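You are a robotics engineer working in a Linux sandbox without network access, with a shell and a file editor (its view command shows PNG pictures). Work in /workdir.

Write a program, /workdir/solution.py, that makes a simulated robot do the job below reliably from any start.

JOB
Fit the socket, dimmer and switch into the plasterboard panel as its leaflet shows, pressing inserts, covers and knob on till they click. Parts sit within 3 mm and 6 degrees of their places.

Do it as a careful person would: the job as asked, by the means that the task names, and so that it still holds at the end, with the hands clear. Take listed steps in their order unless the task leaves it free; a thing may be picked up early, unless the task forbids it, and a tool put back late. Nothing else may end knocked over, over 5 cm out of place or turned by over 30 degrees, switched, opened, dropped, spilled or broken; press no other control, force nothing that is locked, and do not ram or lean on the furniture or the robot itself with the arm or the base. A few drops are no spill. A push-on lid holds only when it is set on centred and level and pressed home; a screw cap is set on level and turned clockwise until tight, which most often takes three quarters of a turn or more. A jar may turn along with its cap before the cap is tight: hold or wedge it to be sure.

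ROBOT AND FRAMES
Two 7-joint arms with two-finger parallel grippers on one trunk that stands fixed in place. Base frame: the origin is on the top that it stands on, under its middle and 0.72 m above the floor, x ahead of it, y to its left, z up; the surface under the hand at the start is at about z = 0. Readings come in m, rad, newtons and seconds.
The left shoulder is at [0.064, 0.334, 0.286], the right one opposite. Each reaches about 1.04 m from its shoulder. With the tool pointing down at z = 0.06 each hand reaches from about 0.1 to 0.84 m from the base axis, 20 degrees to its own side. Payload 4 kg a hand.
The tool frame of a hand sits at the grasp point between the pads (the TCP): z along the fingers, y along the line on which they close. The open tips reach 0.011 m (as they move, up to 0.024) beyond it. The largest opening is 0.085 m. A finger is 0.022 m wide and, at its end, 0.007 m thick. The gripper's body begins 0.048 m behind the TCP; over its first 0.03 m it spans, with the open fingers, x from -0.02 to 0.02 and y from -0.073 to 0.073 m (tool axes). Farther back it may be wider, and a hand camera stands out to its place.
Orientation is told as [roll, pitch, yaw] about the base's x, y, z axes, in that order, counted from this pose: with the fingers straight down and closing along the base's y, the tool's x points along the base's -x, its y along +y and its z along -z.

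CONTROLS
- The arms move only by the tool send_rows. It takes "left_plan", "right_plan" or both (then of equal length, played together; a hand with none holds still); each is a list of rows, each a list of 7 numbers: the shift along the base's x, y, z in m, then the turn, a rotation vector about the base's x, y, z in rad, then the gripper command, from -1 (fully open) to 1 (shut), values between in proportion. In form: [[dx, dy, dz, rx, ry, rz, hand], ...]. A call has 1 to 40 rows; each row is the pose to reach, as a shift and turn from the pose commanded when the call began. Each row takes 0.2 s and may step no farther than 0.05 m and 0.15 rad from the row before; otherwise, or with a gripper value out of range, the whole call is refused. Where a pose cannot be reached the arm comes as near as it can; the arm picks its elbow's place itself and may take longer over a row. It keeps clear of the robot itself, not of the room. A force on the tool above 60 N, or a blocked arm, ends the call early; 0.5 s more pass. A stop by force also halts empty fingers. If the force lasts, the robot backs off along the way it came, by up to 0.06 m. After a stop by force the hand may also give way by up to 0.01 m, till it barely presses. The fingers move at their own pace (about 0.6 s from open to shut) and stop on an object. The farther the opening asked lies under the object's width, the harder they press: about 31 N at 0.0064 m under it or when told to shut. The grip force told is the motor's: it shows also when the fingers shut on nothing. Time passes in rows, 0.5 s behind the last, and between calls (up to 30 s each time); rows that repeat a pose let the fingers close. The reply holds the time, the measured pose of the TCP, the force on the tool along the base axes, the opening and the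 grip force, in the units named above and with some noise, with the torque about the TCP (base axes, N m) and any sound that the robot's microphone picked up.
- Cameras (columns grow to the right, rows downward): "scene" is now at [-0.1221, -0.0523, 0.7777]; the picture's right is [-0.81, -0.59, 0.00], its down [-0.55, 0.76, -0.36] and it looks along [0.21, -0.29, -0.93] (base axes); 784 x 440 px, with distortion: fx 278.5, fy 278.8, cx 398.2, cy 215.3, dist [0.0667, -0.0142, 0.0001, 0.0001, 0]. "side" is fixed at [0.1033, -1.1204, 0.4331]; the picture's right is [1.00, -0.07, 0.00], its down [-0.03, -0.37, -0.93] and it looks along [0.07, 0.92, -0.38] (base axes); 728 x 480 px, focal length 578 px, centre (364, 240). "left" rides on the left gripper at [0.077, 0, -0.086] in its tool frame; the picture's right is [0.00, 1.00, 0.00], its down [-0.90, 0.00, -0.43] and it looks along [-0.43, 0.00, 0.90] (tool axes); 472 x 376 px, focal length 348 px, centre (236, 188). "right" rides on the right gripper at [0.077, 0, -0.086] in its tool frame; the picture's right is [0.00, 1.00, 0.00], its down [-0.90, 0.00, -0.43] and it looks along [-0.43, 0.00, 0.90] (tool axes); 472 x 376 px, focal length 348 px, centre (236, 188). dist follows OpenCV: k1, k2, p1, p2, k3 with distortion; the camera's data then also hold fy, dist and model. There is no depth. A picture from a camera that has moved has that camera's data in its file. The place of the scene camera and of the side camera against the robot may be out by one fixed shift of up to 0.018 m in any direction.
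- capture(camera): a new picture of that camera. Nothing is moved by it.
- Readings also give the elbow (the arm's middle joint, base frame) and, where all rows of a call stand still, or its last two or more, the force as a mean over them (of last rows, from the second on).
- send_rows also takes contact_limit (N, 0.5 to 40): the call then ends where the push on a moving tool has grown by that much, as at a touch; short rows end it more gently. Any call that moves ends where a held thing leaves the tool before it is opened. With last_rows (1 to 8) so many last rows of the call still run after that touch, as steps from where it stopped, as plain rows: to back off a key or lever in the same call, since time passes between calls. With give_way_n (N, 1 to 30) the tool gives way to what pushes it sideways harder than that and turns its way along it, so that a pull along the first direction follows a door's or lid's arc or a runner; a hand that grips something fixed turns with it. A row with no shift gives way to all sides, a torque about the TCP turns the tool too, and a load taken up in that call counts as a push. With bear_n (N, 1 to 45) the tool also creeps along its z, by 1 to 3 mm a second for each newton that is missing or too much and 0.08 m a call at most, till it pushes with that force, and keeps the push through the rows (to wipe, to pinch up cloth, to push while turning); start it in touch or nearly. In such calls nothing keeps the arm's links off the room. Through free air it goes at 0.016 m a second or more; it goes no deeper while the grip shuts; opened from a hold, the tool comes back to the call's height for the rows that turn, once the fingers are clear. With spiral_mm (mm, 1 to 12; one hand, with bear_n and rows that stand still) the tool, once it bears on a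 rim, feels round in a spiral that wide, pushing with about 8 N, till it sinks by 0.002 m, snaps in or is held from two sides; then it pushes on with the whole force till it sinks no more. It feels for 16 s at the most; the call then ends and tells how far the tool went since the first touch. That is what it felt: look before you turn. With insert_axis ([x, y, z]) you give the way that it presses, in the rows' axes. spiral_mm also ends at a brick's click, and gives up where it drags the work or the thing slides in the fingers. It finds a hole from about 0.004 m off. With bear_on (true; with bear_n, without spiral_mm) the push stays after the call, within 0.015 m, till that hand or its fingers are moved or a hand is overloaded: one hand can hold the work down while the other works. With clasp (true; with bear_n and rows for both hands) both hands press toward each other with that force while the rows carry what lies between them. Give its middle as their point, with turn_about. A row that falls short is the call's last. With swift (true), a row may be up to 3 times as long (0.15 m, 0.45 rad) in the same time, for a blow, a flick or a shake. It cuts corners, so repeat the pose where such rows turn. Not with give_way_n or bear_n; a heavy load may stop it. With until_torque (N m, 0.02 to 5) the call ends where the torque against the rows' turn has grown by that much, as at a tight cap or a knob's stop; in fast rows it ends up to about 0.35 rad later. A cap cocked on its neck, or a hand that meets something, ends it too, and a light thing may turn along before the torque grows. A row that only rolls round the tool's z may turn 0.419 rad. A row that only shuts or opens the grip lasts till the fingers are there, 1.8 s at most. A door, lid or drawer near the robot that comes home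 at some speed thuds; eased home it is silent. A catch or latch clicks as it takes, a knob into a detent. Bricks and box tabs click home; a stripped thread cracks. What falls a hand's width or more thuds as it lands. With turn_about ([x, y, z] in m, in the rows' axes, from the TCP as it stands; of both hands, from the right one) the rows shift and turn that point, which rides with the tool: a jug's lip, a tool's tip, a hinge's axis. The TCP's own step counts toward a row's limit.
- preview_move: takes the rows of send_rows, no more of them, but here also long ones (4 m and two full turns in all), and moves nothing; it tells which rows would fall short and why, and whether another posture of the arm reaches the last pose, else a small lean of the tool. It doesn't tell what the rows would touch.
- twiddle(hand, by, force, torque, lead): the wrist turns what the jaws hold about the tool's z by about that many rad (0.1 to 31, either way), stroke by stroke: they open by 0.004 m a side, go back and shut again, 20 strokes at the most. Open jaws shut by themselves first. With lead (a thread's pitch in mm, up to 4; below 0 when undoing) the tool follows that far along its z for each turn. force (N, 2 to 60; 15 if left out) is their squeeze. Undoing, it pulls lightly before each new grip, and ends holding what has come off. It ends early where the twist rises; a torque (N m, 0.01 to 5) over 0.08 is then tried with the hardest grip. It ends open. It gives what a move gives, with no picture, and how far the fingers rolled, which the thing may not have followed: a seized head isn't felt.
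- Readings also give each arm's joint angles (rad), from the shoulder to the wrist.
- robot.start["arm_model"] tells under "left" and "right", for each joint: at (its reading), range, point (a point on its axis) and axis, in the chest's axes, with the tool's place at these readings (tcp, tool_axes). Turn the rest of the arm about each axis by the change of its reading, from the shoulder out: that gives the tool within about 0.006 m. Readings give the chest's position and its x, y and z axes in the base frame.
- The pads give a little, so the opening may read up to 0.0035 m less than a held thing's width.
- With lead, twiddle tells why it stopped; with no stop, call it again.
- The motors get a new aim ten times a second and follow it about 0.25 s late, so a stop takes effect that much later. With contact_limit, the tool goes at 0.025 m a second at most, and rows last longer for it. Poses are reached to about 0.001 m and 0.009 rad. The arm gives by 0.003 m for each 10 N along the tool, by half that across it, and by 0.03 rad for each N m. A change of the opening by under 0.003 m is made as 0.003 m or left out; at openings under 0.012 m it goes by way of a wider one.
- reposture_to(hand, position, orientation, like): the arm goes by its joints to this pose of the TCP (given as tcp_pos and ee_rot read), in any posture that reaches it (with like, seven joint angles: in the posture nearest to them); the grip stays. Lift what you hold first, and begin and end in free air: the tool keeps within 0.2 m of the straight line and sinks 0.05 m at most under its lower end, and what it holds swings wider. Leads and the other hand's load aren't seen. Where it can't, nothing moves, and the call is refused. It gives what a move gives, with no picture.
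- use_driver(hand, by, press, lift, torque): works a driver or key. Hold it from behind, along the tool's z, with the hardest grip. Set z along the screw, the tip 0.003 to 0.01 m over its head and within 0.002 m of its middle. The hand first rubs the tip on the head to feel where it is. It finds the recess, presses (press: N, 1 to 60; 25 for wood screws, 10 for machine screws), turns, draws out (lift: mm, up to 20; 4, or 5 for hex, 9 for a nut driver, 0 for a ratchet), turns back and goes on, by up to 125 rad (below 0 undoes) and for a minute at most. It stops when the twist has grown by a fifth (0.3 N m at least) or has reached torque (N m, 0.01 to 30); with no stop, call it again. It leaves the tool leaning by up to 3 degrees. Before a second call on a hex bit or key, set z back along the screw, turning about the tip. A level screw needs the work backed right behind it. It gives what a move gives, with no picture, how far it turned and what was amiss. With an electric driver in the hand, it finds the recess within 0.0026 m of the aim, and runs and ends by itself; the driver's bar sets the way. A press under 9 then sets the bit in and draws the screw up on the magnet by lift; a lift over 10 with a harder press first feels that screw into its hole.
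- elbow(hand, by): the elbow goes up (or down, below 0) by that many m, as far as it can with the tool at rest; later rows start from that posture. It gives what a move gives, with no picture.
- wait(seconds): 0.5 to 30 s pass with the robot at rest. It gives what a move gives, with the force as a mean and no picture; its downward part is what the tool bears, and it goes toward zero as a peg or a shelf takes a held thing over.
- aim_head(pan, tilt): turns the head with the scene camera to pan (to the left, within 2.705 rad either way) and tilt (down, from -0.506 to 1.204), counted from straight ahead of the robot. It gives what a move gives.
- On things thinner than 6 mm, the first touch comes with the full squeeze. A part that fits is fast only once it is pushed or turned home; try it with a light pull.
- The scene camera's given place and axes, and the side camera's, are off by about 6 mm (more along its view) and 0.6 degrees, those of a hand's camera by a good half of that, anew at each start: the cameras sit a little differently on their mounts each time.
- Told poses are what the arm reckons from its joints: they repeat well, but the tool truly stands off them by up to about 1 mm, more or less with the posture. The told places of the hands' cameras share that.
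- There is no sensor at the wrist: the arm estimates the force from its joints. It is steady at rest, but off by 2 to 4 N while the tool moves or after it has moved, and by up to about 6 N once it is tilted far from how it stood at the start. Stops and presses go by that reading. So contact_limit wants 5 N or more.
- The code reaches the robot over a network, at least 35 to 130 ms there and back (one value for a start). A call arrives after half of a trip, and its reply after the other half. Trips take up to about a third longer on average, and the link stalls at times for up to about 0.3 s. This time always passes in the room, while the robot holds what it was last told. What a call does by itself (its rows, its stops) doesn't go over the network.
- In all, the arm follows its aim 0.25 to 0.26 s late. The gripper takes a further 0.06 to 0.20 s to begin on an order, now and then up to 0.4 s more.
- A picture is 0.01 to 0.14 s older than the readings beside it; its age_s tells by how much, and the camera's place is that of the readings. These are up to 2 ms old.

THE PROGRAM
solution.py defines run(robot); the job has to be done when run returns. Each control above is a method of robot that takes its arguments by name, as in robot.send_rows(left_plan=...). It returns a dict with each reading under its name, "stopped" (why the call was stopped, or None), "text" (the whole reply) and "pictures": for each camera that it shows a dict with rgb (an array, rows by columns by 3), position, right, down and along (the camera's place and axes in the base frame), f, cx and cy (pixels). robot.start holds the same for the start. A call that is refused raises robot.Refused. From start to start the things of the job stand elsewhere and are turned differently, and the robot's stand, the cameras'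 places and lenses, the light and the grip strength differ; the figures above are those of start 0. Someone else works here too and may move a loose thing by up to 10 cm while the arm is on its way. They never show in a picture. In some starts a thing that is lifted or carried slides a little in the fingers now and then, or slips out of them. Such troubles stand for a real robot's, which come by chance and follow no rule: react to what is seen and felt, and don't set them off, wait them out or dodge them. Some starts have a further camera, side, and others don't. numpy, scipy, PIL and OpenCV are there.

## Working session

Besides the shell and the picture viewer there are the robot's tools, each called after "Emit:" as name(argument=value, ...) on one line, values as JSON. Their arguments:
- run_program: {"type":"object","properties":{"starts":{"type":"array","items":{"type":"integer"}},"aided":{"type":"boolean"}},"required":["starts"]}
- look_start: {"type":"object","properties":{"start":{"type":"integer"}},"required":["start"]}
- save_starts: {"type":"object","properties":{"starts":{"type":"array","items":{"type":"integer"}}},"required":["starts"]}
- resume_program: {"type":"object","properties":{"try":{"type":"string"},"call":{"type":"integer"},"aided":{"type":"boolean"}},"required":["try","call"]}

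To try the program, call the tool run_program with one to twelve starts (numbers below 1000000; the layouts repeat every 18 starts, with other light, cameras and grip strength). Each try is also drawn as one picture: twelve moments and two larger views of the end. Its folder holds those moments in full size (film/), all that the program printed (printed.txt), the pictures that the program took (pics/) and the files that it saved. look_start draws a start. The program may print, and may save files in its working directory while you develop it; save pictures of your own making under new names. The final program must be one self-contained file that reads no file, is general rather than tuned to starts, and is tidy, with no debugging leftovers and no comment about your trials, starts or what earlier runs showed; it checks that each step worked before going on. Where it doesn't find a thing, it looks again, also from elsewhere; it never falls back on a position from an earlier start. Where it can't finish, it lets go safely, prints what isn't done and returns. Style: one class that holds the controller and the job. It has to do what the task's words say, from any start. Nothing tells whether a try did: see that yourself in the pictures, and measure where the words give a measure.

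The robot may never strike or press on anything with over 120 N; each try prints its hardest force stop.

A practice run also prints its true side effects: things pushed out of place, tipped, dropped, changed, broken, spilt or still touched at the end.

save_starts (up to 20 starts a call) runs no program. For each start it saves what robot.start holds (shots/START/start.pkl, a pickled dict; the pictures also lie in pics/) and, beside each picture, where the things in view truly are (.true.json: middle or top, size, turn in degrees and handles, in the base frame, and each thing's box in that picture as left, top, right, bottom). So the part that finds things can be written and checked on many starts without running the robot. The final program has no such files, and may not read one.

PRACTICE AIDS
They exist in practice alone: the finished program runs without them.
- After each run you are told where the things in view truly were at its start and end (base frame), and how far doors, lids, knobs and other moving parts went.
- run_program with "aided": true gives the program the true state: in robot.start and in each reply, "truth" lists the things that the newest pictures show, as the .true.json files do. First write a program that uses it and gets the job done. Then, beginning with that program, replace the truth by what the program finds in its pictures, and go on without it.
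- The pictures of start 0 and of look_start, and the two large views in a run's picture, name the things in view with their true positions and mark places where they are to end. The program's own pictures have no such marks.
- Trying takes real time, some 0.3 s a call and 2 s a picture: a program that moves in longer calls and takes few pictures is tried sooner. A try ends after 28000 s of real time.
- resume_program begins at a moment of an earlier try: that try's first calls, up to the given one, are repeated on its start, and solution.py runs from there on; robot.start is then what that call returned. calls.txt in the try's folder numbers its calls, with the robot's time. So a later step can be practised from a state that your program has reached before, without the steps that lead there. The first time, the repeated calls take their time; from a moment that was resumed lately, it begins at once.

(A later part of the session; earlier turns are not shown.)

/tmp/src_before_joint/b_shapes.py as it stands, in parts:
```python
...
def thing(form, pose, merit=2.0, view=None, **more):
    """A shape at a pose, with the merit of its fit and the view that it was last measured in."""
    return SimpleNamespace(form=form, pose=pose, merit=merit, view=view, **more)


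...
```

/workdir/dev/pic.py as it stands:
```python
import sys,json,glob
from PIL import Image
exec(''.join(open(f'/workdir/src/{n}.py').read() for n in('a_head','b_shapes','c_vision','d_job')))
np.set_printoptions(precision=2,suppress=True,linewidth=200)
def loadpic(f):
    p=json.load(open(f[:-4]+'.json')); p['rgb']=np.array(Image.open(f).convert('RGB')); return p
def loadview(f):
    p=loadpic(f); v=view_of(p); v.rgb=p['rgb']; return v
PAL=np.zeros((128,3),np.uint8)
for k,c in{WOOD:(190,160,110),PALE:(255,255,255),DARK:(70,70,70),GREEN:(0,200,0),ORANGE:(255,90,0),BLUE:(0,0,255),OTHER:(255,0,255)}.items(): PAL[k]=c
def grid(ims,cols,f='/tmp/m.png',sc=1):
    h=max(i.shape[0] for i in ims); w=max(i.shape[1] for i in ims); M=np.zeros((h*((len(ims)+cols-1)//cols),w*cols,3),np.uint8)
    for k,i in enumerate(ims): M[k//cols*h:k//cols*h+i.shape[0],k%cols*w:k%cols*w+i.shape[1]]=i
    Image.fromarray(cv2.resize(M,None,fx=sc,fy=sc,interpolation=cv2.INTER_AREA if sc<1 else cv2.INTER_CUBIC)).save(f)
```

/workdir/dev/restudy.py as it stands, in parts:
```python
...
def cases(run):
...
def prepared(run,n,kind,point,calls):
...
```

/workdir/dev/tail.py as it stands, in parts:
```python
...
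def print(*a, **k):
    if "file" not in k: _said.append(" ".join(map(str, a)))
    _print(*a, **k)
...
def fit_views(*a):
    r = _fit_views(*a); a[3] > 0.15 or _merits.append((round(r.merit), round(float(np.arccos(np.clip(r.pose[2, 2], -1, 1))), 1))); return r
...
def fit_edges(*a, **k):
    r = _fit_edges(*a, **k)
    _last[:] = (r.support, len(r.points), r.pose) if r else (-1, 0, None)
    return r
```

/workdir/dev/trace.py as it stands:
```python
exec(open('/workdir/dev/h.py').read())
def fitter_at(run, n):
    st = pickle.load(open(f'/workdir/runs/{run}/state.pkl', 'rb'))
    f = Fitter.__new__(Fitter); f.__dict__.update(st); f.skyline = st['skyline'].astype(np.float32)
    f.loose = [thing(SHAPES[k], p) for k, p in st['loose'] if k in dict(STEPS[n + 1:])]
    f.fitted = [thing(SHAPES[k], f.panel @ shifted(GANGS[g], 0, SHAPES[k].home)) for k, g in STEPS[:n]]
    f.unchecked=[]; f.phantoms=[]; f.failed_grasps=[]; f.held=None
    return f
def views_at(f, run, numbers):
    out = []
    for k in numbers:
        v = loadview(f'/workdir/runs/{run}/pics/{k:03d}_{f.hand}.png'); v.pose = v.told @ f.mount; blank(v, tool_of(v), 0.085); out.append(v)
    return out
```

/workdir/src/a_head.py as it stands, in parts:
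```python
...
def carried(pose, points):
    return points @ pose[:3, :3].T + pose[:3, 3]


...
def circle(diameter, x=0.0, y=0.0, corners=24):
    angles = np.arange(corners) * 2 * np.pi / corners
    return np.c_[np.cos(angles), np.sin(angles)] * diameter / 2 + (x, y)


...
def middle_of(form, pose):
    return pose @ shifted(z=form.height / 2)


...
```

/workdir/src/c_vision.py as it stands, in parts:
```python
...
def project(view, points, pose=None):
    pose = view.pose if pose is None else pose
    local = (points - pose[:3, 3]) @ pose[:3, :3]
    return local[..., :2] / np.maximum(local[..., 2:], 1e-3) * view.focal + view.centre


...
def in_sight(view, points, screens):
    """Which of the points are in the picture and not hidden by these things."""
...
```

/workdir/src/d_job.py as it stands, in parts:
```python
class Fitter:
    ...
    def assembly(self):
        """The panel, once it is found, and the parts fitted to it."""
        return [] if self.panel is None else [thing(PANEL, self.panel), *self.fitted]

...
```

```bash
cd /workdir; cat src/c_vision.py; cat dev/tail.py; cat dev/brief.sh
```

```text
# Pictures

def project(view, points, pose=None):
    pose = view.pose if pose is None else pose
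    local = (points - pose[:3, 3]) @ pose[:3, :3]
    return local[..., :2] / np.maximum(local[..., 2:], 1e-3) * view.focal + view.centre


def colours_at(view, points):
    """The colour class of each point's pixel: 0 outside the picture or behind the fingers."""
    pixels = np.rint(project(view, points)).astype(int)
    rows, columns = view.colours.shape
    return view.colours[pixels[..., 1].clip(0, rows - 1), pixels[..., 0].clip(0, columns - 1)]


def in_sight(view, points, screens):
    """Which of the points are in the picture and not hidden by these things."""
    shown = colours_at(view, points) > 0
    for screen in screens:
        for solid in screen.form.solids:
            shown &= ~hidden(points, view.pose[:3, 3], screen.pose, solid)
    return shown


def chroma(rgb):
    """Log ratios red to green and green to blue, and the log of the brightness."""
    logs = np.log(cv2.GaussianBlur(rgb.astype(np.float32), (0, 0), 0.7) + 4)
    return np.dstack([logs[..., 0] - logs[..., 1], logs[..., 1] - logs[..., 2], logs.mean(axis=2)])


def bench_tint(tints, earlier):
    """The bench's chroma in a picture, sought near what the camera showed earlier, if known."""
    samples = tints.reshape(-1, 3)[::7]

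    def like(tint):
        return samples[np.linalg.norm((samples - tint) / (0.05, 0.05, 1.2), axis=1) < 1]

    starts = [np.median(earlier, axis=0)] if len(earlier) > 2 else BENCH_TINTS
    tint = max(starts, key=lambda start: len(like(start)))
    for _ in range(3):
        if len(like(tint)) > 0.03 * len(samples):
            tint = np.median(like(tint), axis=0)
    return tint


def classify(tints, full):
    """Colour classes from chroma that is counted from the bench's.

    Where the red channel is full, its true value is guessed from the other two.
    Wood is also BARE where it is surely the bench: well lit, smooth and part of a wide patch.
    """
    red, yellow, light = np.moveaxis(tints, 2, 0)
    red = np.where(full, np.maximum(red, 0.6 * yellow), red)
    pallor = -(0.15 * red + 0.25 * yellow) / 0.085
    green = 0.6 * yellow - red
    classes = np.select(
        [(red > 0.2) & (light > -2.3), pallor > 1.6, (pallor > 0.5) & (green > 0.042),
         (pallor > 0.52) & (light > -0.55), pallor > 0.52, (pallor > -0.9) & (abs(green) < 0.08)],
        [ORANGE, BLUE, GREEN, PALE, DARK, WOOD], OTHER)
    smoothed = cv2.GaussianBlur(light, (0, 0), 1)
    smooth = cv2.morphologyEx(smoothed, cv2.MORPH_GRADIENT, np.ones((5, 5))) < 0.16
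    plain = (-0.6 < pallor) & (pallor < 0.25) & (abs(green) < 0.05) & (light > -0.55) & smooth
    plain = cv2.erode(cv2.medianBlur(plain.astype(np.uint8), 5), np.ones((3, 3)))
    _, patches, stats, _ = cv2.connectedComponentsWithStats(plain)
    return (classes + BARE * (plain & (stats[patches, cv2.CC_STAT_AREA] > 1500))).astype(np.uint8)


def view_of(picture, earlier_tints=()):
    """A picture without distortion, with its colour classes and its camera's told pose."""
    focal = np.array([picture["f"], picture.get("fy", picture["f"])])
    centre = np.array([picture["cx"], picture["cy"]]) - 0.5
    rgb = picture["rgb"]
    if "dist" in picture:
        lens = np.array([[focal[0], 0, centre[0]], [0, focal[1], centre[1]], [0, 0, 1]])
        rgb = cv2.undistort(rgb, lens, np.array(picture["dist"], float))
    told = np.eye(4)
    told[:3] = np.array([picture[key] for key in ("right", "down", "along", "position")]).T
    tints = chroma(rgb)
    tint = bench_tint(tints, earlier_tints)
    colours = np.pad(classify(tints - tint, cv2.blur(rgb[..., 0], (3, 3)) > 243)[2:-2, 2:-2], 2)
    opponents = np.float32([[1 / 3, 0.8, -0.6], [1 / 3, 0, 1.2], [1 / 3, -0.8, -0.6]])
    image = cv2.GaussianBlur(rgb.astype(np.float32), (0, 0), 0.6) @ opponents
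    return SimpleNamespace(told=told, pose=told, focal=focal, centre=centre, colours=colours,
                           image=image, tint=tint)


def carve(skyline, view):
    """Lowers a map of heights to where the camera sees past it onto the bare bench."""
    for height in MAP_LEVELS:
        rows, columns = np.nonzero(skyline > height)
        points = np.c_[np.c_[rows, columns] * CELL + MAP_CORNER, np.full(len(rows), height)]
        free = colours_at(view, points) & BARE > 0
        skyline[rows[free], columns[free]] = height


def spot_shares(view, spots, places, yaws):
    """For each place and yaw, the share of the spots in sight that has the right colour."""
    points, wanted, _ = spots
    turned = (points[:, 0] + 1j * points[:, 1]) * np.exp(1j * yaws)[:, None]
    heights = np.broadcast_to(points[:, 2], turned.shape)
    found = colours_at(view, places[:, None] + np.stack([turned.real, turned.imag, heights], -1))
    shown = np.maximum((found > 0).sum(axis=1), 0.7 * len(points))
    return (found & wanted > 0).sum(axis=1) / shown


def sightings(view, form, level=0.0, most=5):
    """Rough poses, the best first, at which a thing standing at that level shows its colours."""
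    eye = view.pose[:3, 3]
    size = np.ptp(form.edges[:, 1])
    stride = max(2, round(size / 30 * view.focal[0] / eye[2]))
    rows, columns = np.nonzero(view.colours[::stride, ::stride])
    rays = np.c_[(np.c_[columns, rows] * stride - view.centre) / view.focal, np.ones(len(rows))]
    rays = rays @ view.pose[:3, :3].T
    rays = rays[rays[:, 2] < -0.6 * np.linalg.norm(rays, axis=1)]
    places = eye + rays * ((level + form.height - eye[2]) / rays[:, 2:])
    places[:, 2] = level
    yaws, scores = np.zeros(len(places)), np.zeros(len(places))
    for number, spots in enumerate(form.spots):
        if number == 1 and form.period:
            turns = np.arange(0, form.period - 0.01, np.pi / 30)
            yaws = np.tile(turns, len(places))
            places, scores = places.repeat(len(turns), axis=0), scores.repeat(len(turns))
        batches = np.array_split(np.arange(len(places)), len(places) // 20000 + 1)
        shares = np.concatenate([spot_shares(view, spots, places[i], yaws[i]) for i in batches])
        good = shares >= spots[2]
        places, yaws, scores = places[good], yaws[good], (scores + shares)[good]
    poses = []
    while len(places) and len(poses) < most:
        best = scores.argmax()
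        gaps = np.linalg.norm(places - places[best], axis=1)
        turn = wrap(yaws - yaws[best], form.period or 1)
        alike = (gaps < size / 4) & (abs(turn) < 0.4) & (scores > scores[best] - 0.05)
        poses.append(shifted(*places[alike].mean(axis=0), yaws[best] + turn[alike].mean()))
        places, yaws, scores = (values[gaps > size / 2] for values in (places, yaws, scores))
    return poses


def edge_profiles(view, points, tangents, reach):
    """Pixels, normals, and the contrast across the edge at quarter pixels along each normal."""
    pixels = project(view, points)
    along = project(view, points + 1e-4 * tangents) - pixels
    along /= np.linalg.norm(along, axis=1, keepdims=True) + 1e-12
    normals = along[:, ::-1] * (1, -1)
    steps = np.arange(-4 * reach - 3, 4 * reach + 4) / 4
    lines = pixels[:, None] + steps[:, None] * normals[:, None]
    values = sum(cv2.remap(view.image, (lines + side * along[:, None]).astype(np.float32), None,
                           cv2.INTER_CUBIC, borderMode=cv2.BORDER_REPLICATE) for side in (-1, 0, 1))
    return pixels, normals, np.linalg.norm(values[:, 6:] - values[:, :-6], axis=2) / 3


def fit_edges(view, form, pose, spread, axes=None, screens=()):
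    """Moves a pose, within about the spread along and about the axes, onto the picture's edges.

    screens are things that may hide edges.  Returns the pose, the share of the edges in
    sight that were found, and those edges with their pixels; None if too few are in sight.
    """
    axes = pose if axes is None else axes
    local = np.linalg.inv(axes) @ pose
    spread = np.array(spread)
    outline = form.edges if pose[2, 2] > 0.9 else np.vstack([form.edges, form.under])
    random = np.random.default_rng(0)
    step = np.zeros(6)

    def pose_at(units):
        return axes @ nudge(units * spread) @ local

    for stage in range(4):
        pose = pose_at(step)
        points = carried(pose, outline[:, :3])
        shown = in_sight(view, points, [thing(form, pose), *screens])
        if shown.sum() < 20:
            return None
        edges, points = outline[shown], points[shown]
        pixels = project(view, points)
        motion = np.stack([project(view, carried(pose_at(step + 0.01 * unit), edges[:, :3]))
                           - pixels for unit in np.eye(6)], axis=2) / 0.01
        reach = 2 if stage else int(min(2.5 * np.linalg.norm(motion, axis=(1, 2)).max(), 60)) + 2
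        _, normals, contrast = edge_profiles(view, points, edges[:, 3:] @ pose[:3, :3].T, reach)
        slopes = np.einsum("ni,nij->nj", normals, motion)
        index = np.arange(len(points))
        if stage == 0:
            for width in (1.0, 0.5, 0.25, 0.12, 0.06):
                blur = max(width * reach / 5, 0.5)
                merit = cv2.GaussianBlur(contrast / (contrast + 12), (0, 1), blur)
                tries = np.vstack([step, step + width * random.normal(size=(1200, 6))])
                slots = np.rint(4 * (tries @ slopes.T + reach)).astype(int).clip(0, 8 * reach)
                step = tries[np.argmax(merit[index, slots].mean(1) - 0.004 * (tries ** 2).sum(1))]
            continue
        before, middle, after = contrast[:, :-2], contrast[:, 1:-1], contrast[:, 2:]
        offsets = np.arange(1 - 4 * reach, 4 * reach) / 4
        peaks = np.where((middle > before) & (middle >= after), np.minimum(middle, 30), 0)
        best = (peaks * np.exp(-(offsets / 1.5) ** 2)).argmax(axis=1)
        before, middle, after = (values[index, best] for values in (before, middle, after))
        curvature = np.minimum(before - 2 * middle + after, -1e-6)
        misses = offsets[best] + (before - after) / curvature / 8
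        trust = np.clip((peaks[index, best] - 4) / 12, 0, 1)
        change = np.zeros(6)
        for _ in range(5):
            weights = trust / (1 + ((misses - slopes @ change) / 0.4) ** 2)
            weighted = slopes.T * weights
            change = np.linalg.solve(weighted @ slopes + np.eye(6), weighted @ misses - step)
        step = step + change
    slack = form.chamfer * view.focal[0] / np.linalg.norm(points - view.pose[:3, 3], axis=1)
    found = (trust > 0.1) & (abs(misses - slopes @ change) < 0.9 + slack)
    return SimpleNamespace(pose=pose_at(step), support=found.mean(), points=edges[found, :3],
                           pixels=(pixels + misses[:, None] * normals)[found],
                           normals=normals[found])


def turned_by_marks(views, form, pose):
    """The pose turned so that the thing's marks lie on edges in the pictures."""
    if form.marks is None or pose[2, 2] < 0.7:
        return pose
    marks, turns = form.marks

    def merit(turned):
        points, tangents = carried(turned, marks[:, :3]), marks[:, 3:] @ turned[:3, :3].T
        contrast = np.max([edge_profiles(view, points, tangents, 1)[2] for view in views], axis=2)
        return np.mean(contrast / (contrast + 10))

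    return max((pose @ shifted(yaw=turn) for turn in turns), key=merit)


def detections(view, form, level=0.0):
    """Fits of all things of one shape that stand upright at that level."""
    fits = []
    for pose in sightings(view, form, level):
        spread = (0.002, 0.002, 0.0003, 0.002, 0.002, 0.06 if form.period else 1e-4)
        fit = fit_edges(view, form, pose, spread)
        if fit is None or fit.support < 0.72:
            continue
        fit.pose = turned_by_marks([view], form, fit.pose)
        place, yaw = fit.pose[None, :3, 3], np.array([heading(fit.pose)])
        shares = [spot_shares(view, spots, place, yaw)[0] for spots in form.spots]
        if all(share >= spots[2] for share, spots in zip(shares, form.spots)):
            fit.merit = fit.support + np.mean(shares)
            fits.append(fit)
    return fits


def painted(view, form, pose):
    """The mask of the pixels that a thing covers."""
    mask = np.zeros_like(view.colours)
    for solid in form.solids:
        outline = np.int32(np.rint(project(view, carried(pose, corners(solid)))))
        cv2.fillConvexPoly(mask, cv2.convexHull(outline), 1)
    return mask


def behind(view, heights):
    """The mask of the pixels that look onto something in a map of heights."""
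    rows, columns = np.indices(view.colours.shape)
    rays = np.dstack([(np.dstack([columns, rows]) - view.centre) / view.focal, np.ones(rows.shape)])
    rays, eye = rays @ view.pose[:3, :3].T, view.pose[:3, 3]
    rays = rays / np.minimum(rays[..., 2:], -0.01)
    return np.any([height_at(heights, eye + rays * (level - eye[2])) > level + 0.003
                   for level in np.arange(0, eye[2], 0.01)], axis=0)


def most_novel(views, form, points):
    """The point round which the views show the most novel pixels, and the share of these."""
    shares = np.zeros(len(points))
    for view in views:
        distance = np.linalg.norm(points.mean(axis=0) - view.pose[:3, 3])
        size = 0.4 * np.ptp(form.edges[:, 1]) * view.focal[0] / distance
        blurred = cv2.GaussianBlur(np.pad(view.novelty[1:-1, 1:-1].clip(0), 1), (0, 0), size)
        columns, rows = np.rint(project(view, points)).astype(int).T
        inside = (0 <= rows) & (rows < len(blurred)) & (0 <= columns) & (columns < blurred.shape[1])
        shares[inside] += blurred[rows[inside], columns[inside]] / len(views)
    return points[shares.argmax()], shares.max()


def silhouettes(views, form, point):
    """Poses of a thing's middle, near a point and however turned, that cover the novel pixels."""
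    random = np.random.default_rng(0)
    lift = shifted(z=-form.height / 2)

    def scored(pose):
        masks = [painted(view, form, pose @ lift) for view in views]
        return sum(view.novelty[mask > 0].sum() for view, mask in zip(views, masks)), pose

    field = [scored(shifted(*point, yaw) @ nudge([0, 0, 0, tilt, 0, 0]))
             for tilt in (0, form.lying, np.pi) for yaw in ROUND]
    for width, count in ((1.0, 32), (0.7, 20), (0.5, 12), (0.3, 8), (0.2, 5)):
        for _ in range(30):
            steps = width * random.normal(size=(len(field), 6)) * np.repeat([0.005, 0.1], 3)
            field = [max(old, scored(moved(old[1], step)), key=lambda entry: entry[0])
                     for old, step in zip(field, steps)]
        field = sorted(field, key=lambda entry: entry[0])[-count:]
    return [pose for _, pose in field]


def novel_edges(view, known):
    """The edges that known things do not account for, as complex numbers at twice their angle."""
    across, down = (cv2.Sobel(view.image, -1, *order) for order in ((1, 0), (0, 1)))
    field = ((down - 1j * across) ** 2).sum(axis=2)
    mask = np.uint8(view.colours == 0)
    for part in known:
        edges = part.form.edges[in_sight(view, carried(part.pose, part.form.edges[:, :3]), known)]
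        lines = project(view, carried(part.pose, strokes(edges, 0.005)))
        cv2.polylines(mask, np.int32(np.rint(lines)), False, 1, 3)
    return np.where(mask, 0, field / (abs(field) + 600))


def tracings(views, form, point, known):
    """Poses of a thing's middle, near a point and nearly level, that follow the novel edges."""
    random = np.random.default_rng(0)
    lines = strokes(form.edges[::len(form.edges) // 36], 0.001) - (0, 0, form.height / 2)
    fields = [novel_edges(view, known) for view in views]
    tries = random.uniform(-1, 1, (1, 50000, 6)) * (0.07, 0.07, 0.02, 0.35, 0.35, np.pi)
    for blur, count in ((4, 600), (4, 300), (3, 150), (2, 60), (1.5, 30), (1, 12), (1, 6)):
        flat = tries.reshape(-1, 6)
        turns = Rotation.from_euler("XYZ", flat[:, 3:]).as_matrix()
        points = np.einsum("nij,kej->enki", turns, lines) + flat[:, None, :3] + point
        merits = np.zeros(tries.shape[:2])
        for view, field in zip(views, fields):
            start, end = project(view, points) @ (1, 1j)
            found = map_coordinates(gaussian_filter(field, blur), [start.imag, start.real], order=0)
            merits.flat += (found * np.exp(-2j * np.angle(end - start))).real.mean(axis=1)
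        kept = np.argsort(-merits.max(axis=0))[:count]
        best = tries[merits.argmax(axis=0)[kept], kept]
        steps = blur * random.normal(size=(30, count, 6)) * np.repeat([0.0005, 0.02], 3)
        tries = np.vstack([best[None], best + steps])
    return [nudge([*point + step[:3], *Rotation.from_euler("XYZ", step[3:]).as_rotvec()])
            for step in best]


def lookalikes(form, middles):
    """The poses of a thing that has about the same outline as with its middle at one of these."""
    turns = form.alike if form.period == np.pi else [0]
    return [middle @ flip @ shifted(z=-form.height / 2, yaw=turn)
            for middle in middles for flip in (np.eye(4), DOWN) for turn in turns]


def misfit(view, fit, pose, camera=None):
    """By how many pixels the edges of a fit are missed, with the thing or the camera elsewhere."""
    pixels = project(view, carried(pose, fit.points), camera)
    return ((pixels - fit.pixels) * fit.normals).sum(axis=1)


def fit_views(views, form, pose, size, screens):
    """A thing fitted to the edges in several views; edges that are missing cost it merit."""
    spread = size * np.array([0.002, 0.002, 0.002, 0.05, 0.05, 0.05 if form.period else 1e-4])
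    axes = middle_of(form, pose)
    fits = [(view, fit_edges(view, form, pose, spread, axes, screens)) for view in views]
    fits = [(view, fit) for view, fit in fits if fit and fit.support]

    def pose_at(units):
        return axes @ nudge(units * spread) @ shifted(z=-form.height / 2)

    def misses(units):
        return np.concatenate([0.3 * units, *(misfit(*pair, pose_at(units)) for pair in fits)])

    best = least_squares(misses, np.zeros(6), loss="cauchy", f_scale=0.7, max_nfev=8)
    found = sum(len(fit.points) for _, fit in fits)
    shown = sum(len(fit.points) / fit.support for _, fit in fits)
    return thing(form, pose_at(best.x), merit=found - 3 * (shown - found))




# ---- dev logging
import functools, time as _time, traceback, pickle
np.set_printoptions(precision=1, suppress=True, linewidth=220)
_log = open("log.txt", "w", buffering=1)
def L(*a): print(*a, file=_log)
def _mm(p): return f"{p[:3, 3] * 1000} {np.degrees(heading(p)):.1f}"
def _d(a, b):
    o = offset(a, b); return f"{o[:3]*1000} {np.round(o[3:]*1000)}"
def _name(form): return next((k for k, v in SHAPES.items() if v is form), "panel")
def _wrap(name, after=None, before=None):
    orig = getattr(Fitter, name)
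    @functools.wraps(orig)
    def f(s, *a, **k):
        pre = before(s, *a, **k) if before else None
        r = orig(s, *a, **k)
        if after: after(s, r, pre, *a, **k)
        return r
    setattr(Fitter, name, f)
_n = [0, 0]
def _call(s, r, pre, control, **k):
    _n[0] += 1
    if "camera" in k: _n[1] += 1
    opts = {x: y for x, y in k.items() if not x.endswith("_plan")}
    if r.get("stopped") or r.get("heard"):
        L(f"   #{_n[0]} t={r['time']:.0f}", opts, "z=%.1f tip=%.1f" % (s.tool()[2, 3] * 1000, 1000 * carried(s.tool(), np.array([[x, 0, fingertip(s.opening())] for x in (-0.011, 0.011)]))[:, 2].min()), "F", r.get(s.hand + "_ft_force"), "w", s.opening(), str(r.get("stopped")).split("): ")[-1][:40], r.get("heard") or "")
_wrap("call", _call)
def _follow(s, r, pre, poses, **k):
    if not r and not s.readings["stopped"]: L("   SHORT", _d(s.tool(), poses[-1]), np.round(s.polar(poses[-1]), 2).tolist(), s.readings[s.hand + "_joint angles"], "F", s.readings[s.hand + "_ft_force"], s.readings["text"][-200:].replace("\n", " | "))
_wrap("follow", _follow)
_wrap("travel", lambda s, r, pre, g: L(f"  travel #{_n[0]}", _mm(g), np.round(s.polar(g), 2).tolist(), "j", np.round(s.readings[s.hand + "_joint angles"], 1)))
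_wrap("route", lambda s, r, pre, a, b: setattr(s, "_top", max(p[2, 3] for p in r)))
_wrap("feasible", lambda s, r, pre, p: r or L("  infeasible", [np.round(s.polar(q), 2).tolist() for q in p], s.readings["text"].split("(", 1)[-1][:120].replace("\n", " ")))
_wrap("calibrate", lambda s, r, pre, v: L("calibrated", s.hand, len(v), _mm(s.panel), _d(np.eye(4), s.mount)))
def _survey(s, r, pre):
    L("loose", [(_name(p.form), *np.round(p.pose[:2, 3] * 1000).tolist()) for p in s.loose])
    pickle.dump(dict(hand=s.hand, shoulders=s.shoulders, panel=s.panel, mount=s.mount, skyline=s.skyline.astype(np.float16), aim=s.aim, loose=[(_name(p.form), p.pose) for p in s.loose]), open("state.pkl", "wb"))
    cv2.imwrite(f"map_{s.hand}.png", np.uint8(np.clip(s.obstacles(0.0) / 0.28, 0, 1) ** 0.6 * 255)[::-1, ::-1])
_wrap("survey", _survey)
_wrap("shove", lambda s, r, pre, p: L("  SHOVE", _mm(p.part.pose), "to", _mm(p.goal)))
_wrap("visit_box", lambda s, r, pre, p: L("  VISIT", _mm(p)))
_wrap("choose", lambda s, r, pre, *a: L("  plan", _name(r.part.form), _mm(r.part.pose), "cost %.2f" % r.cost, "turn %.0f lean %.2f" % (np.degrees(heading(r.hold.grasp)), r.hold.lean), "final" if r.final else ("RELAY", _mm(r.goal))))
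_wrap("fit", lambda s, r, pre, *a: L("==", a, r, "t=%.0f" % s.readings["time"], f"#{_n[0]}"), lambda s, *a: L("== start", a))
_wrap("measure", lambda s, r, pre, v, p: L("  measure", r, _d(pre, p.pose), "sup %.2f" % _last[0]), lambda s, v, p: p.pose)
_wrap("fit_held", lambda s, r, pre, v, sp: L("  held", "SLID" if sp is SLID else "", _d(s.tool() @ s.held.pose, s.tool() @ r.pose), "sup %.2f" % r.support, "top %.2f" % s._top))
_wrap("wiggle", lambda s, r, pre: L("  WIGGLE sank %.1f" % ((pre - s.tool()[2, 3]) * 1000), s.readings[s.hand + "_ft_force"]), lambda s: s.tool()[2, 3])
_wrap("drift", lambda s, r, pre, v, g, seat, o: L("  drift", len(g), _d(seat, r @ seat), "sup %.2f n %d" % tuple(_last[:2])))
_wrap("lower_in", lambda s, r, pre, seat: L("  lower_in", r, _d(seat, s.tool() @ s.held.pose)))
_wrap("examine", lambda s, r, pre, p: L("  inspect", r[1][:3] * 1000, np.round(r[1][3:] * 1000), "sup %.2f n %d" % tuple(_last[:2])))
_wrap("recover", None, lambda s: L("  RECOVER", f"#{_n[0]} pic {_n[1]}", "held" if s.held else "", "w", s.opening(), _mm(s.tool()), "sup %.2f" % _last[0], _said[-1:]))
_wrap("turn_round", lambda s, r, pre, a, t: L("  TURN %.1f" % np.degrees(t), "w", s.opening(), s.readings[s.hand + "_ft_force"], s.readings[s.hand + "_finger_force"]))
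_said = []
_print = print
def print(*a, **k):
    if "file" not in k: _said.append(" ".join(map(str, a)))
    _print(*a, **k)
_wrap("unwind", lambda s, r, pre: L("  UNWIND" if abs(s.joints() - PARKED)[1:].max() > 0.5 or pre[5] < 0 else "  unwind", pre, np.round(s.joints(), 1)), lambda s: np.round(s.joints(), 1))
def _study(s, r, pre, form, point, guesses):
    L("  SEARCH", _name(form), point * 1000, f"#{pre[0]}-{_n[0]}", [(_mm(p.pose), "tilt %.2f" % np.arccos(min(p.pose[2, 2], 1))) for p in s.loose if p.form is form and not any(p is q for q in pre[1])], "merits", sorted(_merits)[::-1][:4]); _merits.clear()
_wrap("study", _study, lambda s, *a: (_n[0], list(s.loose)))
_merits = []
_fit_views = fit_views
def fit_views(*a):
    r = _fit_views(*a); a[3] > 0.15 or _merits.append((round(r.merit), round(float(np.arccos(np.clip(r.pose[2, 2], -1, 1))), 1))); return r
_last = [0, 0, None]
_fit_edges = fit_edges
def fit_edges(*a, **k):
    r = _fit_edges(*a, **k)
    _last[:] = (r.support, len(r.points), r.pose) if r else (-1, 0, None)
    return r
#!/bin/bash
for d in /workdir/runs/$1_start*; do echo "-- $(basename $d)"; grep -h "DROP\|RECOVER\|SEARCH\|UNWIND\|SHORT\|WIGGLE\|pop\|RELAY.*cost -\|spiral" $d/log.txt | sed 's/RuntimeError: //; s/the force on.*much//' | cut -c1-150 | head -${2:-8}; done
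```

```bash
cd /workdir; cat dev/pics.py; cat dev/restudy.py; cat dev/drops3.py; grep -n "" runs/055_start154/log.txt | sed -n '/DROP/,$p' | grep -v "travel\|drift\|held\|measure" | tail -70 | cut -c1-220
```

```text
import sys
exec(open('/workdir/dev/pic.py').read())
def nth(run,n):
    return sorted(glob.glob(f'/workdir/runs/{run}/pics/*_right.png')+glob.glob(f'/workdir/runs/{run}/pics/*_left.png')+glob.glob(f'/workdir/runs/{run}/pics/*_scene.png'),key=lambda f:int(f.split('/')[-1].split('_')[0]))
def bycall(run,call):
    import re
    caps=[int(l.split()[0]) for l in open(f'/workdir/runs/{run}/calls.txt') if 'capture' in l]
    fs=[f for f in nth(run,0) if not f.split('/')[-1].startswith('000')]
    k=min(range(len(caps)),key=lambda i:abs(caps[i]-call))
    return fs[k]
if __name__=='__main__':
    ims=[]
    for a in sys.argv[1:]:
        run,calls=a.split(':')
        for c in calls.split(','):
            f=bycall(run,int(c)); print(f); ims.append(np.array(Image.open(f).convert('RGB')))
    grid(ims,3)
exec(open('/workdir/dev/trace.py').read())
exec(open('/workdir/dev/pics.py').read().split("if __name__")[0].split("\n",2)[2])
import re,os,time
def cases(run):
    n=0
    caps=[int(l.split()[0]) for l in open(f'/workdir/runs/{run}/calls.txt') if 'capture' in l]
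    for l in open(f'/workdir/runs/{run}/log.txt'):
        if l.startswith("== ("): n+=1
        m=re.match(r"  SEARCH (.*?) \[(.*?)\] #(\d+)-(\d+) (.*) merits (.*)",l)
        if m:
            a,b=int(m[3]),int(m[4])
            yield n,m[1],np.array(m[2].split(),float)/1000,[c for c in caps if a<c<=b],m[5],m[6]
def prepared(run,n,kind,point,calls):
    f=fitter_at(run,n); f.phantoms=[]; form=SHAPES[kind]
    nums=[int(bycall(run,c).split('/')[-1].split('_')[0]) for c in calls]
    views=views_at(f,run,nums)
    f.loose=[p for p in f.loose if np.linalg.norm(p.pose[:2,3]-point[:2])>0.03]
    cache=f'/tmp/rs_{run}_{calls[0]}.pkl'
    if os.path.exists(cache): return f,form,views,pickle.load(open(cache,'rb'))
    for v in views: f.mark_novelty(v)
    steps = np.arange(-0.032, 0.033, 0.004)
    lk,_=most_novel(views, form, point + lattice(steps, steps))
    g=lookalikes(form,silhouettes(views,form,lk)+tracings(views,form,point,f.assembly()+f.loose))
    pickle.dump(g,open(cache,'wb'))
    return f,form,views,g

_sight = Fitter.sight
_dropped = set()
def _drop(s, seat):
    n = len(s.fitted)
    if n in _dropped or n not in DROPS:
        return _sight(s, seat)
    _dropped.add(n)
    rng = np.random.default_rng(int(abs(s.panel[0, 3]) * 1e5) + n + SEED)
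    half = np.ptp(s.held.form.edges[:, 1]) / 2
    for _ in range(60):
        place = s.panel @ shifted(rng.uniform(-.12, .12), rng.choice([-1, 1]) * (0.07 + half * rng.uniform(0.75, 1.1)), 0.06, rng.uniform(0, 7))
        pose = place @ np.linalg.inv(s.held.pose)
        if height_at(s.obstacles(0.0), carried(s.panel, carried(np.linalg.inv(s.panel), place[:3, 3]) * (1, 1.3, 0))) < 0.005 and s.effort(pose, s.maps(), 0.085) < 1 and s.feasible([pose]): break
    s.travel(pose)
    L("  DROP", _name(s.held.form), _mm(s.tool() @ s.held.pose))
    s.held, s.lost, s.unchecked = None, s.aim, s.open_boxes()
    s.set_gap(FULL_OPENING)
    raise RuntimeError("dropped on purpose")
Fitter.sight = _drop
_search = Fitter.search
def _budget(s, *a):
    if _n[0] > 1200: raise LookupError("budget of this test is used up")
    return _search(s, *a)
Fitter.search = _budget
36:  DROP wall box [ 364.9 -164.6   59.4] -78.8
37:  RECOVER #75 pic 19  w 0.0853 [ 362.9 -167.7  113.3] 55.7 sup 0.99 ['wall box: dropped on purpose']
46:  SEARCH wall box [ 395.5 -143.4   23.4] #82-96 [('[405.4 -66.7  -0.1] 33.0', 'tilt 0.00'), ('[ 395.3 -142.9   -0.3] 98.3', 'tilt 0.00')] merits [(536, 0.0), (536, 0.0), (527, 0.0)]
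48:  VISIT [ 259.9 -209.4   10.3] -0.2
50:  inspect [-0.2  0.  -0.4] [ 0. -1.  0.] sup 0.99 n 90
51:  plan wall box [405.4 -66.7  -0.1] 33.0 cost 0.55 turn -90 lean -0.28 final
53:  plan wall box [405.2 -66.3  -0.4] 31.5 cost 0.25 turn -90 lean -0.28 final
59:   #119 t=277 {'contact_limit': 7} z=75.8 tip=56.5 F [0.3, 0.5, 1.3] w 0.0672 the force on the tool changed by as much 
60:  lower_in True [ 0.5 -0.2 11.4] [-0.  1.  4.]
62:  inspect [ 0.8 -0.8 -0.3] [  1.  -1. -26.] sup 1.00 n 144
63:== ('wall box', 1) None t=281 #123
64:== start ('wall box', 2)
65:  plan wall box [ 395.3 -142.9   -0.3] 98.3 cost 0.66 turn -158 lean 0.21 final
67:  plan wall box [ 394.8 -142.7   -0.7] 7.5 cost 0.36 turn -67 lean 0.21 final
73:   #145 t=313 {'contact_limit': 7} z=74.6 tip=55.8 F [-0.7, 1.3, 2.2] w 0.0672 the force on the tool changed by as much 
74:  lower_in True [ 0.2 -0.2 10.4] [-1.  1. -5.]
76:  inspect [-0.1 -0.7 -0.9] [ 3. -2. 52.] sup 1.00 n 144
77:== ('wall box', 2) None t=317 #149
78:== start ('socket insert', 0)
79:  plan socket insert [ 456.8 -547.2    0. ] 79.6 cost 0.11 turn 112 lean -0.07 final
81:  plan socket insert [ 456.6 -546.7   -0.4] 79.7 cost -0.19 turn 112 lean -0.07 final
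87:   #170 t=354 {'contact_limit': 7} z=83.9 tip=61.2 F [-0.5, 1.0, 2.5] w 0.0435 the force on the tool changed by as much 
88:  lower_in True [-0.1 -0.1  1.4] [ 1. -1.  2.]
90:   #172 t=356 {'contact_limit': 22} z=81.6 tip=58.9 F [-1.2, 0.0, -1.9] w 0.0432 the force on the tool changed by as much snap
92:  inspect [-1.   0.  -0.9] [-1.  1. 14.] sup 0.89 n 153
93:== ('socket insert', 0) None t=361 #176
94:== start ('dimmer insert', 1)
95:  plan dimmer insert [ 143.6 -467.9    0. ] 22.9 cost 1.78 turn 90 lean -0.28 ('RELAY', '[259.7 -40.4   0. ] 22.9')
97:  plan dimmer insert [ 143.  -467.6   -0.2] 23.1 cost 1.48 turn 90 lean -0.28 ('RELAY', '[259.7 -40.4   0. ] 23.1')
101:   #192 t=395 {'contact_limit': 7} z=54.6 tip=30.4 F [0.5, 1.0, 2.2] w 0.044 the force on the tool changed by as much 
102:  plan dimmer insert [259.7 -40.4   0. ] 23.1 cost 0.22 turn 180 lean -0.14 final
104:  plan dimmer insert [259.3 -40.3  -0.3] 23.2 cost -0.08 turn 180 lean -0.14 final
108:  DROP dimmer insert [ 366.2 -193.7   60.1] -128.3
109:  RECOVER #213 pic 47  w 0.0853 [ 364.3 -195.9  113.6] 51.2 sup 0.98 ['dimmer insert: dropped on purpose']
118:  unwind [-1.6  0.3 -1.3  1.7  0.3  1.4 -0.3] [-0.7  0.1 -0.1  1.7  0.   1.3 -0. ]
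119:  SEARCH dimmer insert [ 364.7 -203.4   27.5] #220-234 [('[ 346.7 -203.2   13. ] 45.8', 'tilt 0.54')] merits [(517, 0.5), (517, 0.5), (493, 0.5)]
121:  VISIT [ 259.5 -351.4   10.3] -0.2
123:  inspect [-0.5 -0.2 -0.5] [-1.  1. 52.] sup 1.00 n 70
125:  VISIT [ 259.7 -280.4   10.3] -0.2
127:  inspect [ 0.3  0.5 -0.6] [  1.   2. -52.] sup 1.00 n 108
128:  plan dimmer insert [ 346.7 -203.2   13. ] 45.8 cost 6.68 turn -166 lean 0.00 ('RELAY', '[ 389.1 -160.8   13. ] 45.8')
131:  plan dimmer insert [ 346.9 -203.1   13.3] 45.7 cost 6.38 turn -166 lean 0.00 ('RELAY', '[ 389.3 -160.7   13.3] 45.7')
132:   #248 t=526 {'contact_limit': 7} z=79.7 tip=55.3 F [0.3, 1.7, 0.9] w 0.0 the force on the tool changed by as much 
133:  SHOVE [ 346.9 -203.1   13.3] 45.7 to [ 389.3 -160.7   13.3] 45.7
141:  SEARCH dimmer insert [ 365.3 -184.7   27.5] #255-268 [] merits [(-188, 1.0), (-196, 1.0), (-259, 1.0)]
148:  unwind [-1.7  0.4 -1.6  1.7  0.5  1.5 -0.5] [-0.7  0.1 -0.1  1.7  0.   1.3  0. ]
149:  SEARCH dimmer insert [ 367.7 -176.4   27.5] #271-285 [] merits [(-258, 1.0), (-268, 1.0), (-272, 1.0)]
156:  SEARCH dimmer insert [ 364.8 -180.4   27.5] #288-301 [] merits [(-179, 1.0), (-179, 1.0), (-191, 1.0)]
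163:  SEARCH dimmer insert [ 370.7 -185.9   27.5] #304-318 [] merits [(-240, 1.0), (-256, 1.0), (-268, 1.0)]
172:  SEARCH dimmer insert [ 259.9 -209.4   93.5] #328-341 [] merits [(-937, 0.8), (-964, 2.4), (-1028, 1.6)]
179:  SEARCH dimmer insert [ 363.9 -185.4   27.5] #344-358 [] merits [(-191, 1.0), (-195, 1.0), (-936, 2.1)]
185:  SEARCH dimmer insert [ 259.7 -280.4   93.5] #358-371 [] merits [(-996, 1.3), (-1044, 0.0), (-1072, 0.0)]
192:  SEARCH dimmer insert [ 363.7 -176.4   27.5] #374-387 [] merits [(-305, 1.0), (-325, 1.0), (-333, 1.0)]
198:  unwind [-1.7  0.5 -1.6  1.7  0.5  1.5 -0.6] [-0.7  0.1 -0.1  1.7  0.   1.4  0. ]
199:  SEARCH dimmer insert [ 259.5 -351.4   93.5] #387-401 [] merits [(-413, 1.8), (-528, 1.8), (-539, 1.3)]
206:  SEARCH dimmer insert [ 371.5 -159.4   27.5] #404-417 [] merits [(-119, 1.0), (-131, 1.0), (-218, 1.0)]
218:  unwind [-1.7  0.3 -1.4  1.7  0.3  1.4 -0.4] [-0.7  0.1 -0.1  1.7  0.   1.4 -0. ]
219:  SEARCH dimmer insert [ 363.7 -176.4   27.5] #436-450 [] merits [(-275, 1.0), (-287, 1.0), (-964, 2.1)]
225:  SEARCH dimmer insert [ 296.8 -166.3   93.5] #450-463 [] merits [(-6, 1.0), (-156, 1.0), (-854, 2.1)]
232:  unwind [-1.7  0.3 -1.4  1.7  0.3  1.4 -0.4] [-0.7  0.1 -0.1  1.7  0.   1.4  0. ]
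233:  SEARCH dimmer insert [ 368.8 -182.3   27.5] #466-480 [] merits [(-300, 1.0), (-332, 1.0), (-333, 1.0)]
240:  SEARCH dimmer insert [ 378.6 -177.9   27.5] #483-496 [] merits [(-71, 1.0), (-71, 1.0), (-86, 1.0)]
246:  unwind [-1.6  0.2 -1.3  1.7  0.2  1.4 -0.3] [-0.7  0.1 -0.1  1.7  0.   1.4 -0. ]
247:  SEARCH dimmer insert [ 296.8 -394.5   93.5] #496-510 [] merits [(0, 2.6), (0, 0.6), (-747, 1.4)]
255:  SEARCH dimmer insert [ 363.7 -168.4   27.5] #516-529 [] merits [(-175, 1.0), (-256, 1.0), (-263, 1.0)]
262:  SEARCH dimmer insert [ 368.8 -186.7   27.5] #532-545 [] merits [(-240, 1.0), (-248, 1.0), (-420, 1.0)]
269:  RECOVER #563 pic 150  w 0.0853 [ 472.  -494.9  274.7] -164.9 sup 0.38 ['a part was not found']
271:  unwind [-1.7  0.5 -1.6  1.7  0.5  1.5 -0.6] [-0.6  0.1 -0.   1.7  0.   1.3 -0. ]
```

```bash
cd /workdir; cat dev/trace.py dev/pic.py; python dev/pics.py 055_start154:257,260,263,266; grep -n "dimmer insert" runs/055_start154/*.txt | grep -v log.txt | head; ls runs/055_start154
```

```text
exec(open('/workdir/dev/h.py').read())
def fitter_at(run, n):
    st = pickle.load(open(f'/workdir/runs/{run}/state.pkl', 'rb'))
    f = Fitter.__new__(Fitter); f.__dict__.update(st); f.skyline = st['skyline'].astype(np.float32)
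    f.loose = [thing(SHAPES[k], p) for k, p in st['loose'] if k in dict(STEPS[n + 1:])]
    f.fitted = [thing(SHAPES[k], f.panel @ shifted(GANGS[g], 0, SHAPES[k].home)) for k, g in STEPS[:n]]
    f.unchecked=[]; f.phantoms=[]; f.failed_grasps=[]; f.held=None
    return f
def views_at(f, run, numbers):
    out = []
    for k in numbers:
        v = loadview(f'/workdir/runs/{run}/pics/{k:03d}_{f.hand}.png'); v.pose = v.told @ f.mount; blank(v, tool_of(v), 0.085); out.append(v)
    return out
import sys,json,glob
from PIL import Image
exec(''.join(open(f'/workdir/src/{n}.py').read() for n in('a_head','b_shapes','c_vision','d_job')))
np.set_printoptions(precision=2,suppress=True,linewidth=200)
def loadpic(f):
    p=json.load(open(f[:-4]+'.json')); p['rgb']=np.array(Image.open(f).convert('RGB')); return p
def loadview(f):
    p=loadpic(f); v=view_of(p); v.rgb=p['rgb']; return v
PAL=np.zeros((128,3),np.uint8)
for k,c in{WOOD:(190,160,110),PALE:(255,255,255),DARK:(70,70,70),GREEN:(0,200,0),ORANGE:(255,90,0),BLUE:(0,0,255),OTHER:(255,0,255)}.items(): PAL[k]=c
def grid(ims,cols,f='/tmp/m.png',sc=1):
    h=max(i.shape[0] for i in ims); w=max(i.shape[1] for i in ims); M=np.zeros((h*((len(ims)+cols-1)//cols),w*cols,3),np.uint8)
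    for k,i in enumerate(ims): M[k//cols*h:k//cols*h+i.shape[0],k%cols*w:k%cols*w+i.shape[1]]=i
    Image.fromarray(cv2.resize(M,None,fx=sc,fy=sc,interpolation=cv2.INTER_AREA if sc<1 else cv2.INTER_CUBIC)).save(f)
/workdir/runs/055_start154/pics/295_right.png
/workdir/runs/055_start154/pics/298_right.png
/workdir/runs/055_start154/pics/302_right.png
/workdir/runs/055_start154/pics/305_right.png
runs/055_start154/printed.txt:2:dimmer insert: dropped on purpose
runs/055_start154/printed.txt:4:Not fitted: dimmer insert, switch insert, frame, socket cover, dimmer cover, switch rocker, knob
calls.txt
film
film.png
log.txt
map_right.png
pics
printed.txt
solution.py
state.pkl
```

View /tmp/m.png

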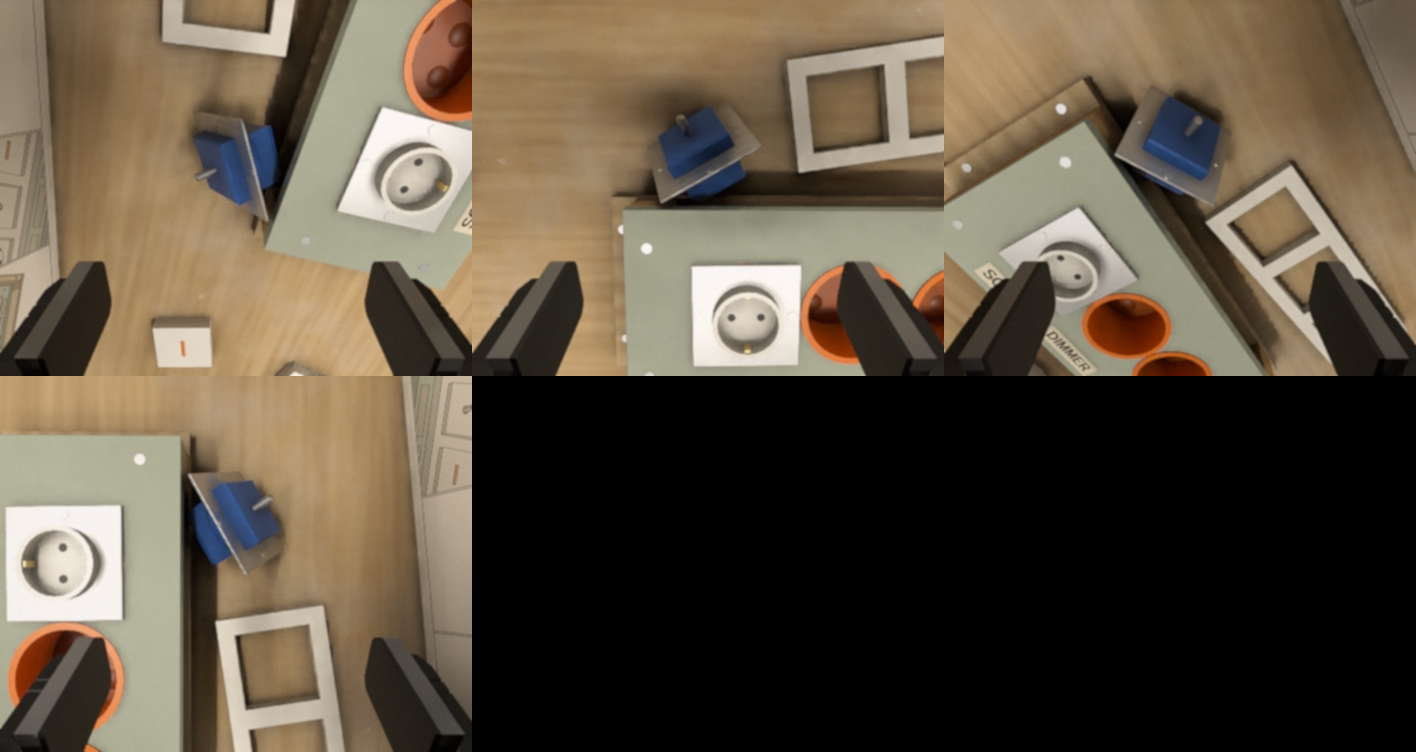

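```bash
cd /workdir; cat > /tmp/r1.py <<'E'
exec(open('/workdir/dev/restudy.py').read())
run='055_start154'
cs=list(cases(run))
for c in cs[:4]: print(c)
n,kind,point,calls,_,_=cs[2]
f,form,views,g=prepared(run,n,kind,point,calls)
known=f.assembly()+f.loose
fits=[thing(form,p) for p in g]
for size, count in ((1.0, 10), (0.4, 6), (0.2, 3), (0.1, 1)):
    fits = [fit_views(views, form, fit.pose, size, known) for fit in fits]
    fits = sorted(filter(f.possible, fits), key=lambda fit: fit.merit)[-count:]
    print([round(x.merit) for x in fits])
pose=fits[-1].pose
print(pose)
ims=[]
for v in views:
    fit=fit_edges(v,form,pose,0.1*np.array([0.002,0.002,0.002,0.05,0.05,0.05]),middle_of(form,pose),known)
    outline=np.vstack([form.edges,form.under]); pts=carried(pose,outline[:,:3]); sh=in_sight(v,pts,[thing(form,pose),*known])
    c=project(v,middle_of(form,pose)[None,:3,3])[0].astype(int); S=5
    x0,y0=c[0]-70,c[1]-70
    im=cv2.resize(v.rgb[y0:y0+140,x0:x0+140],None,fx=S,fy=S,interpolation=cv2.INTER_CUBIC)
    for p in project(v,pts[sh]): cv2.circle(im,tuple(np.int32((p-(x0,y0)+0.5)*S)),2,(255,0,0),-1)
    for p in project(v,carried(pose,fit.points)): cv2.circle(im,tuple(np.int32((p-(x0,y0)+0.5)*S)),2,(0,255,0),-1)
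    print(fit.support,len(fit.points)); ims.append(im)
grid(ims,2)
E
python /tmp/r1.py
```

```text
(1, 'wall box', array([ 0.4 , -0.14,  0.02]), [86, 89, 92, 95], "[('[405.4 -66.7  -0.1] 33.0', 'tilt 0.00'), ('[ 395.3 -142.9   -0.3] 98.3', 'tilt 0.00')]", '[(536, 0.0), (536, 0.0), (527, 0.0)]')
(4, 'dimmer insert', array([ 0.36, -0.2 ,  0.03]), [223, 226, 229, 232], "[('[ 346.7 -203.2   13. ] 45.8', 'tilt 0.54')]", '[(517, 0.5), (517, 0.5), (493, 0.5)]')
(4, 'dimmer insert', array([ 0.37, -0.18,  0.03]), [258, 261, 264, 267], '[]', '[(-188, 1.0), (-196, 1.0), (-259, 1.0)]')
(4, 'dimmer insert', array([ 0.37, -0.18,  0.03]), [274, 277, 280, 283], '[]', '[(-258, 1.0), (-268, 1.0), (-272, 1.0)]')
[-1108, -1051, -872, -827, -800, -731, -242, -218, -170, -110]
[-806, -767, -194, -194, -186, -174]
[-226, -226, -218]
[-188]
[[-0.49 -0.46  0.74  0.35]
 [ 0.87 -0.26  0.42 -0.19]
 [-0.    0.85  0.53  0.02]
 [ 0.    0.    0.    1.  ]]
0.6413043478260869 118
0.6453488372093024 111
0.7291666666666666 140
0.6972972972972973 129
```

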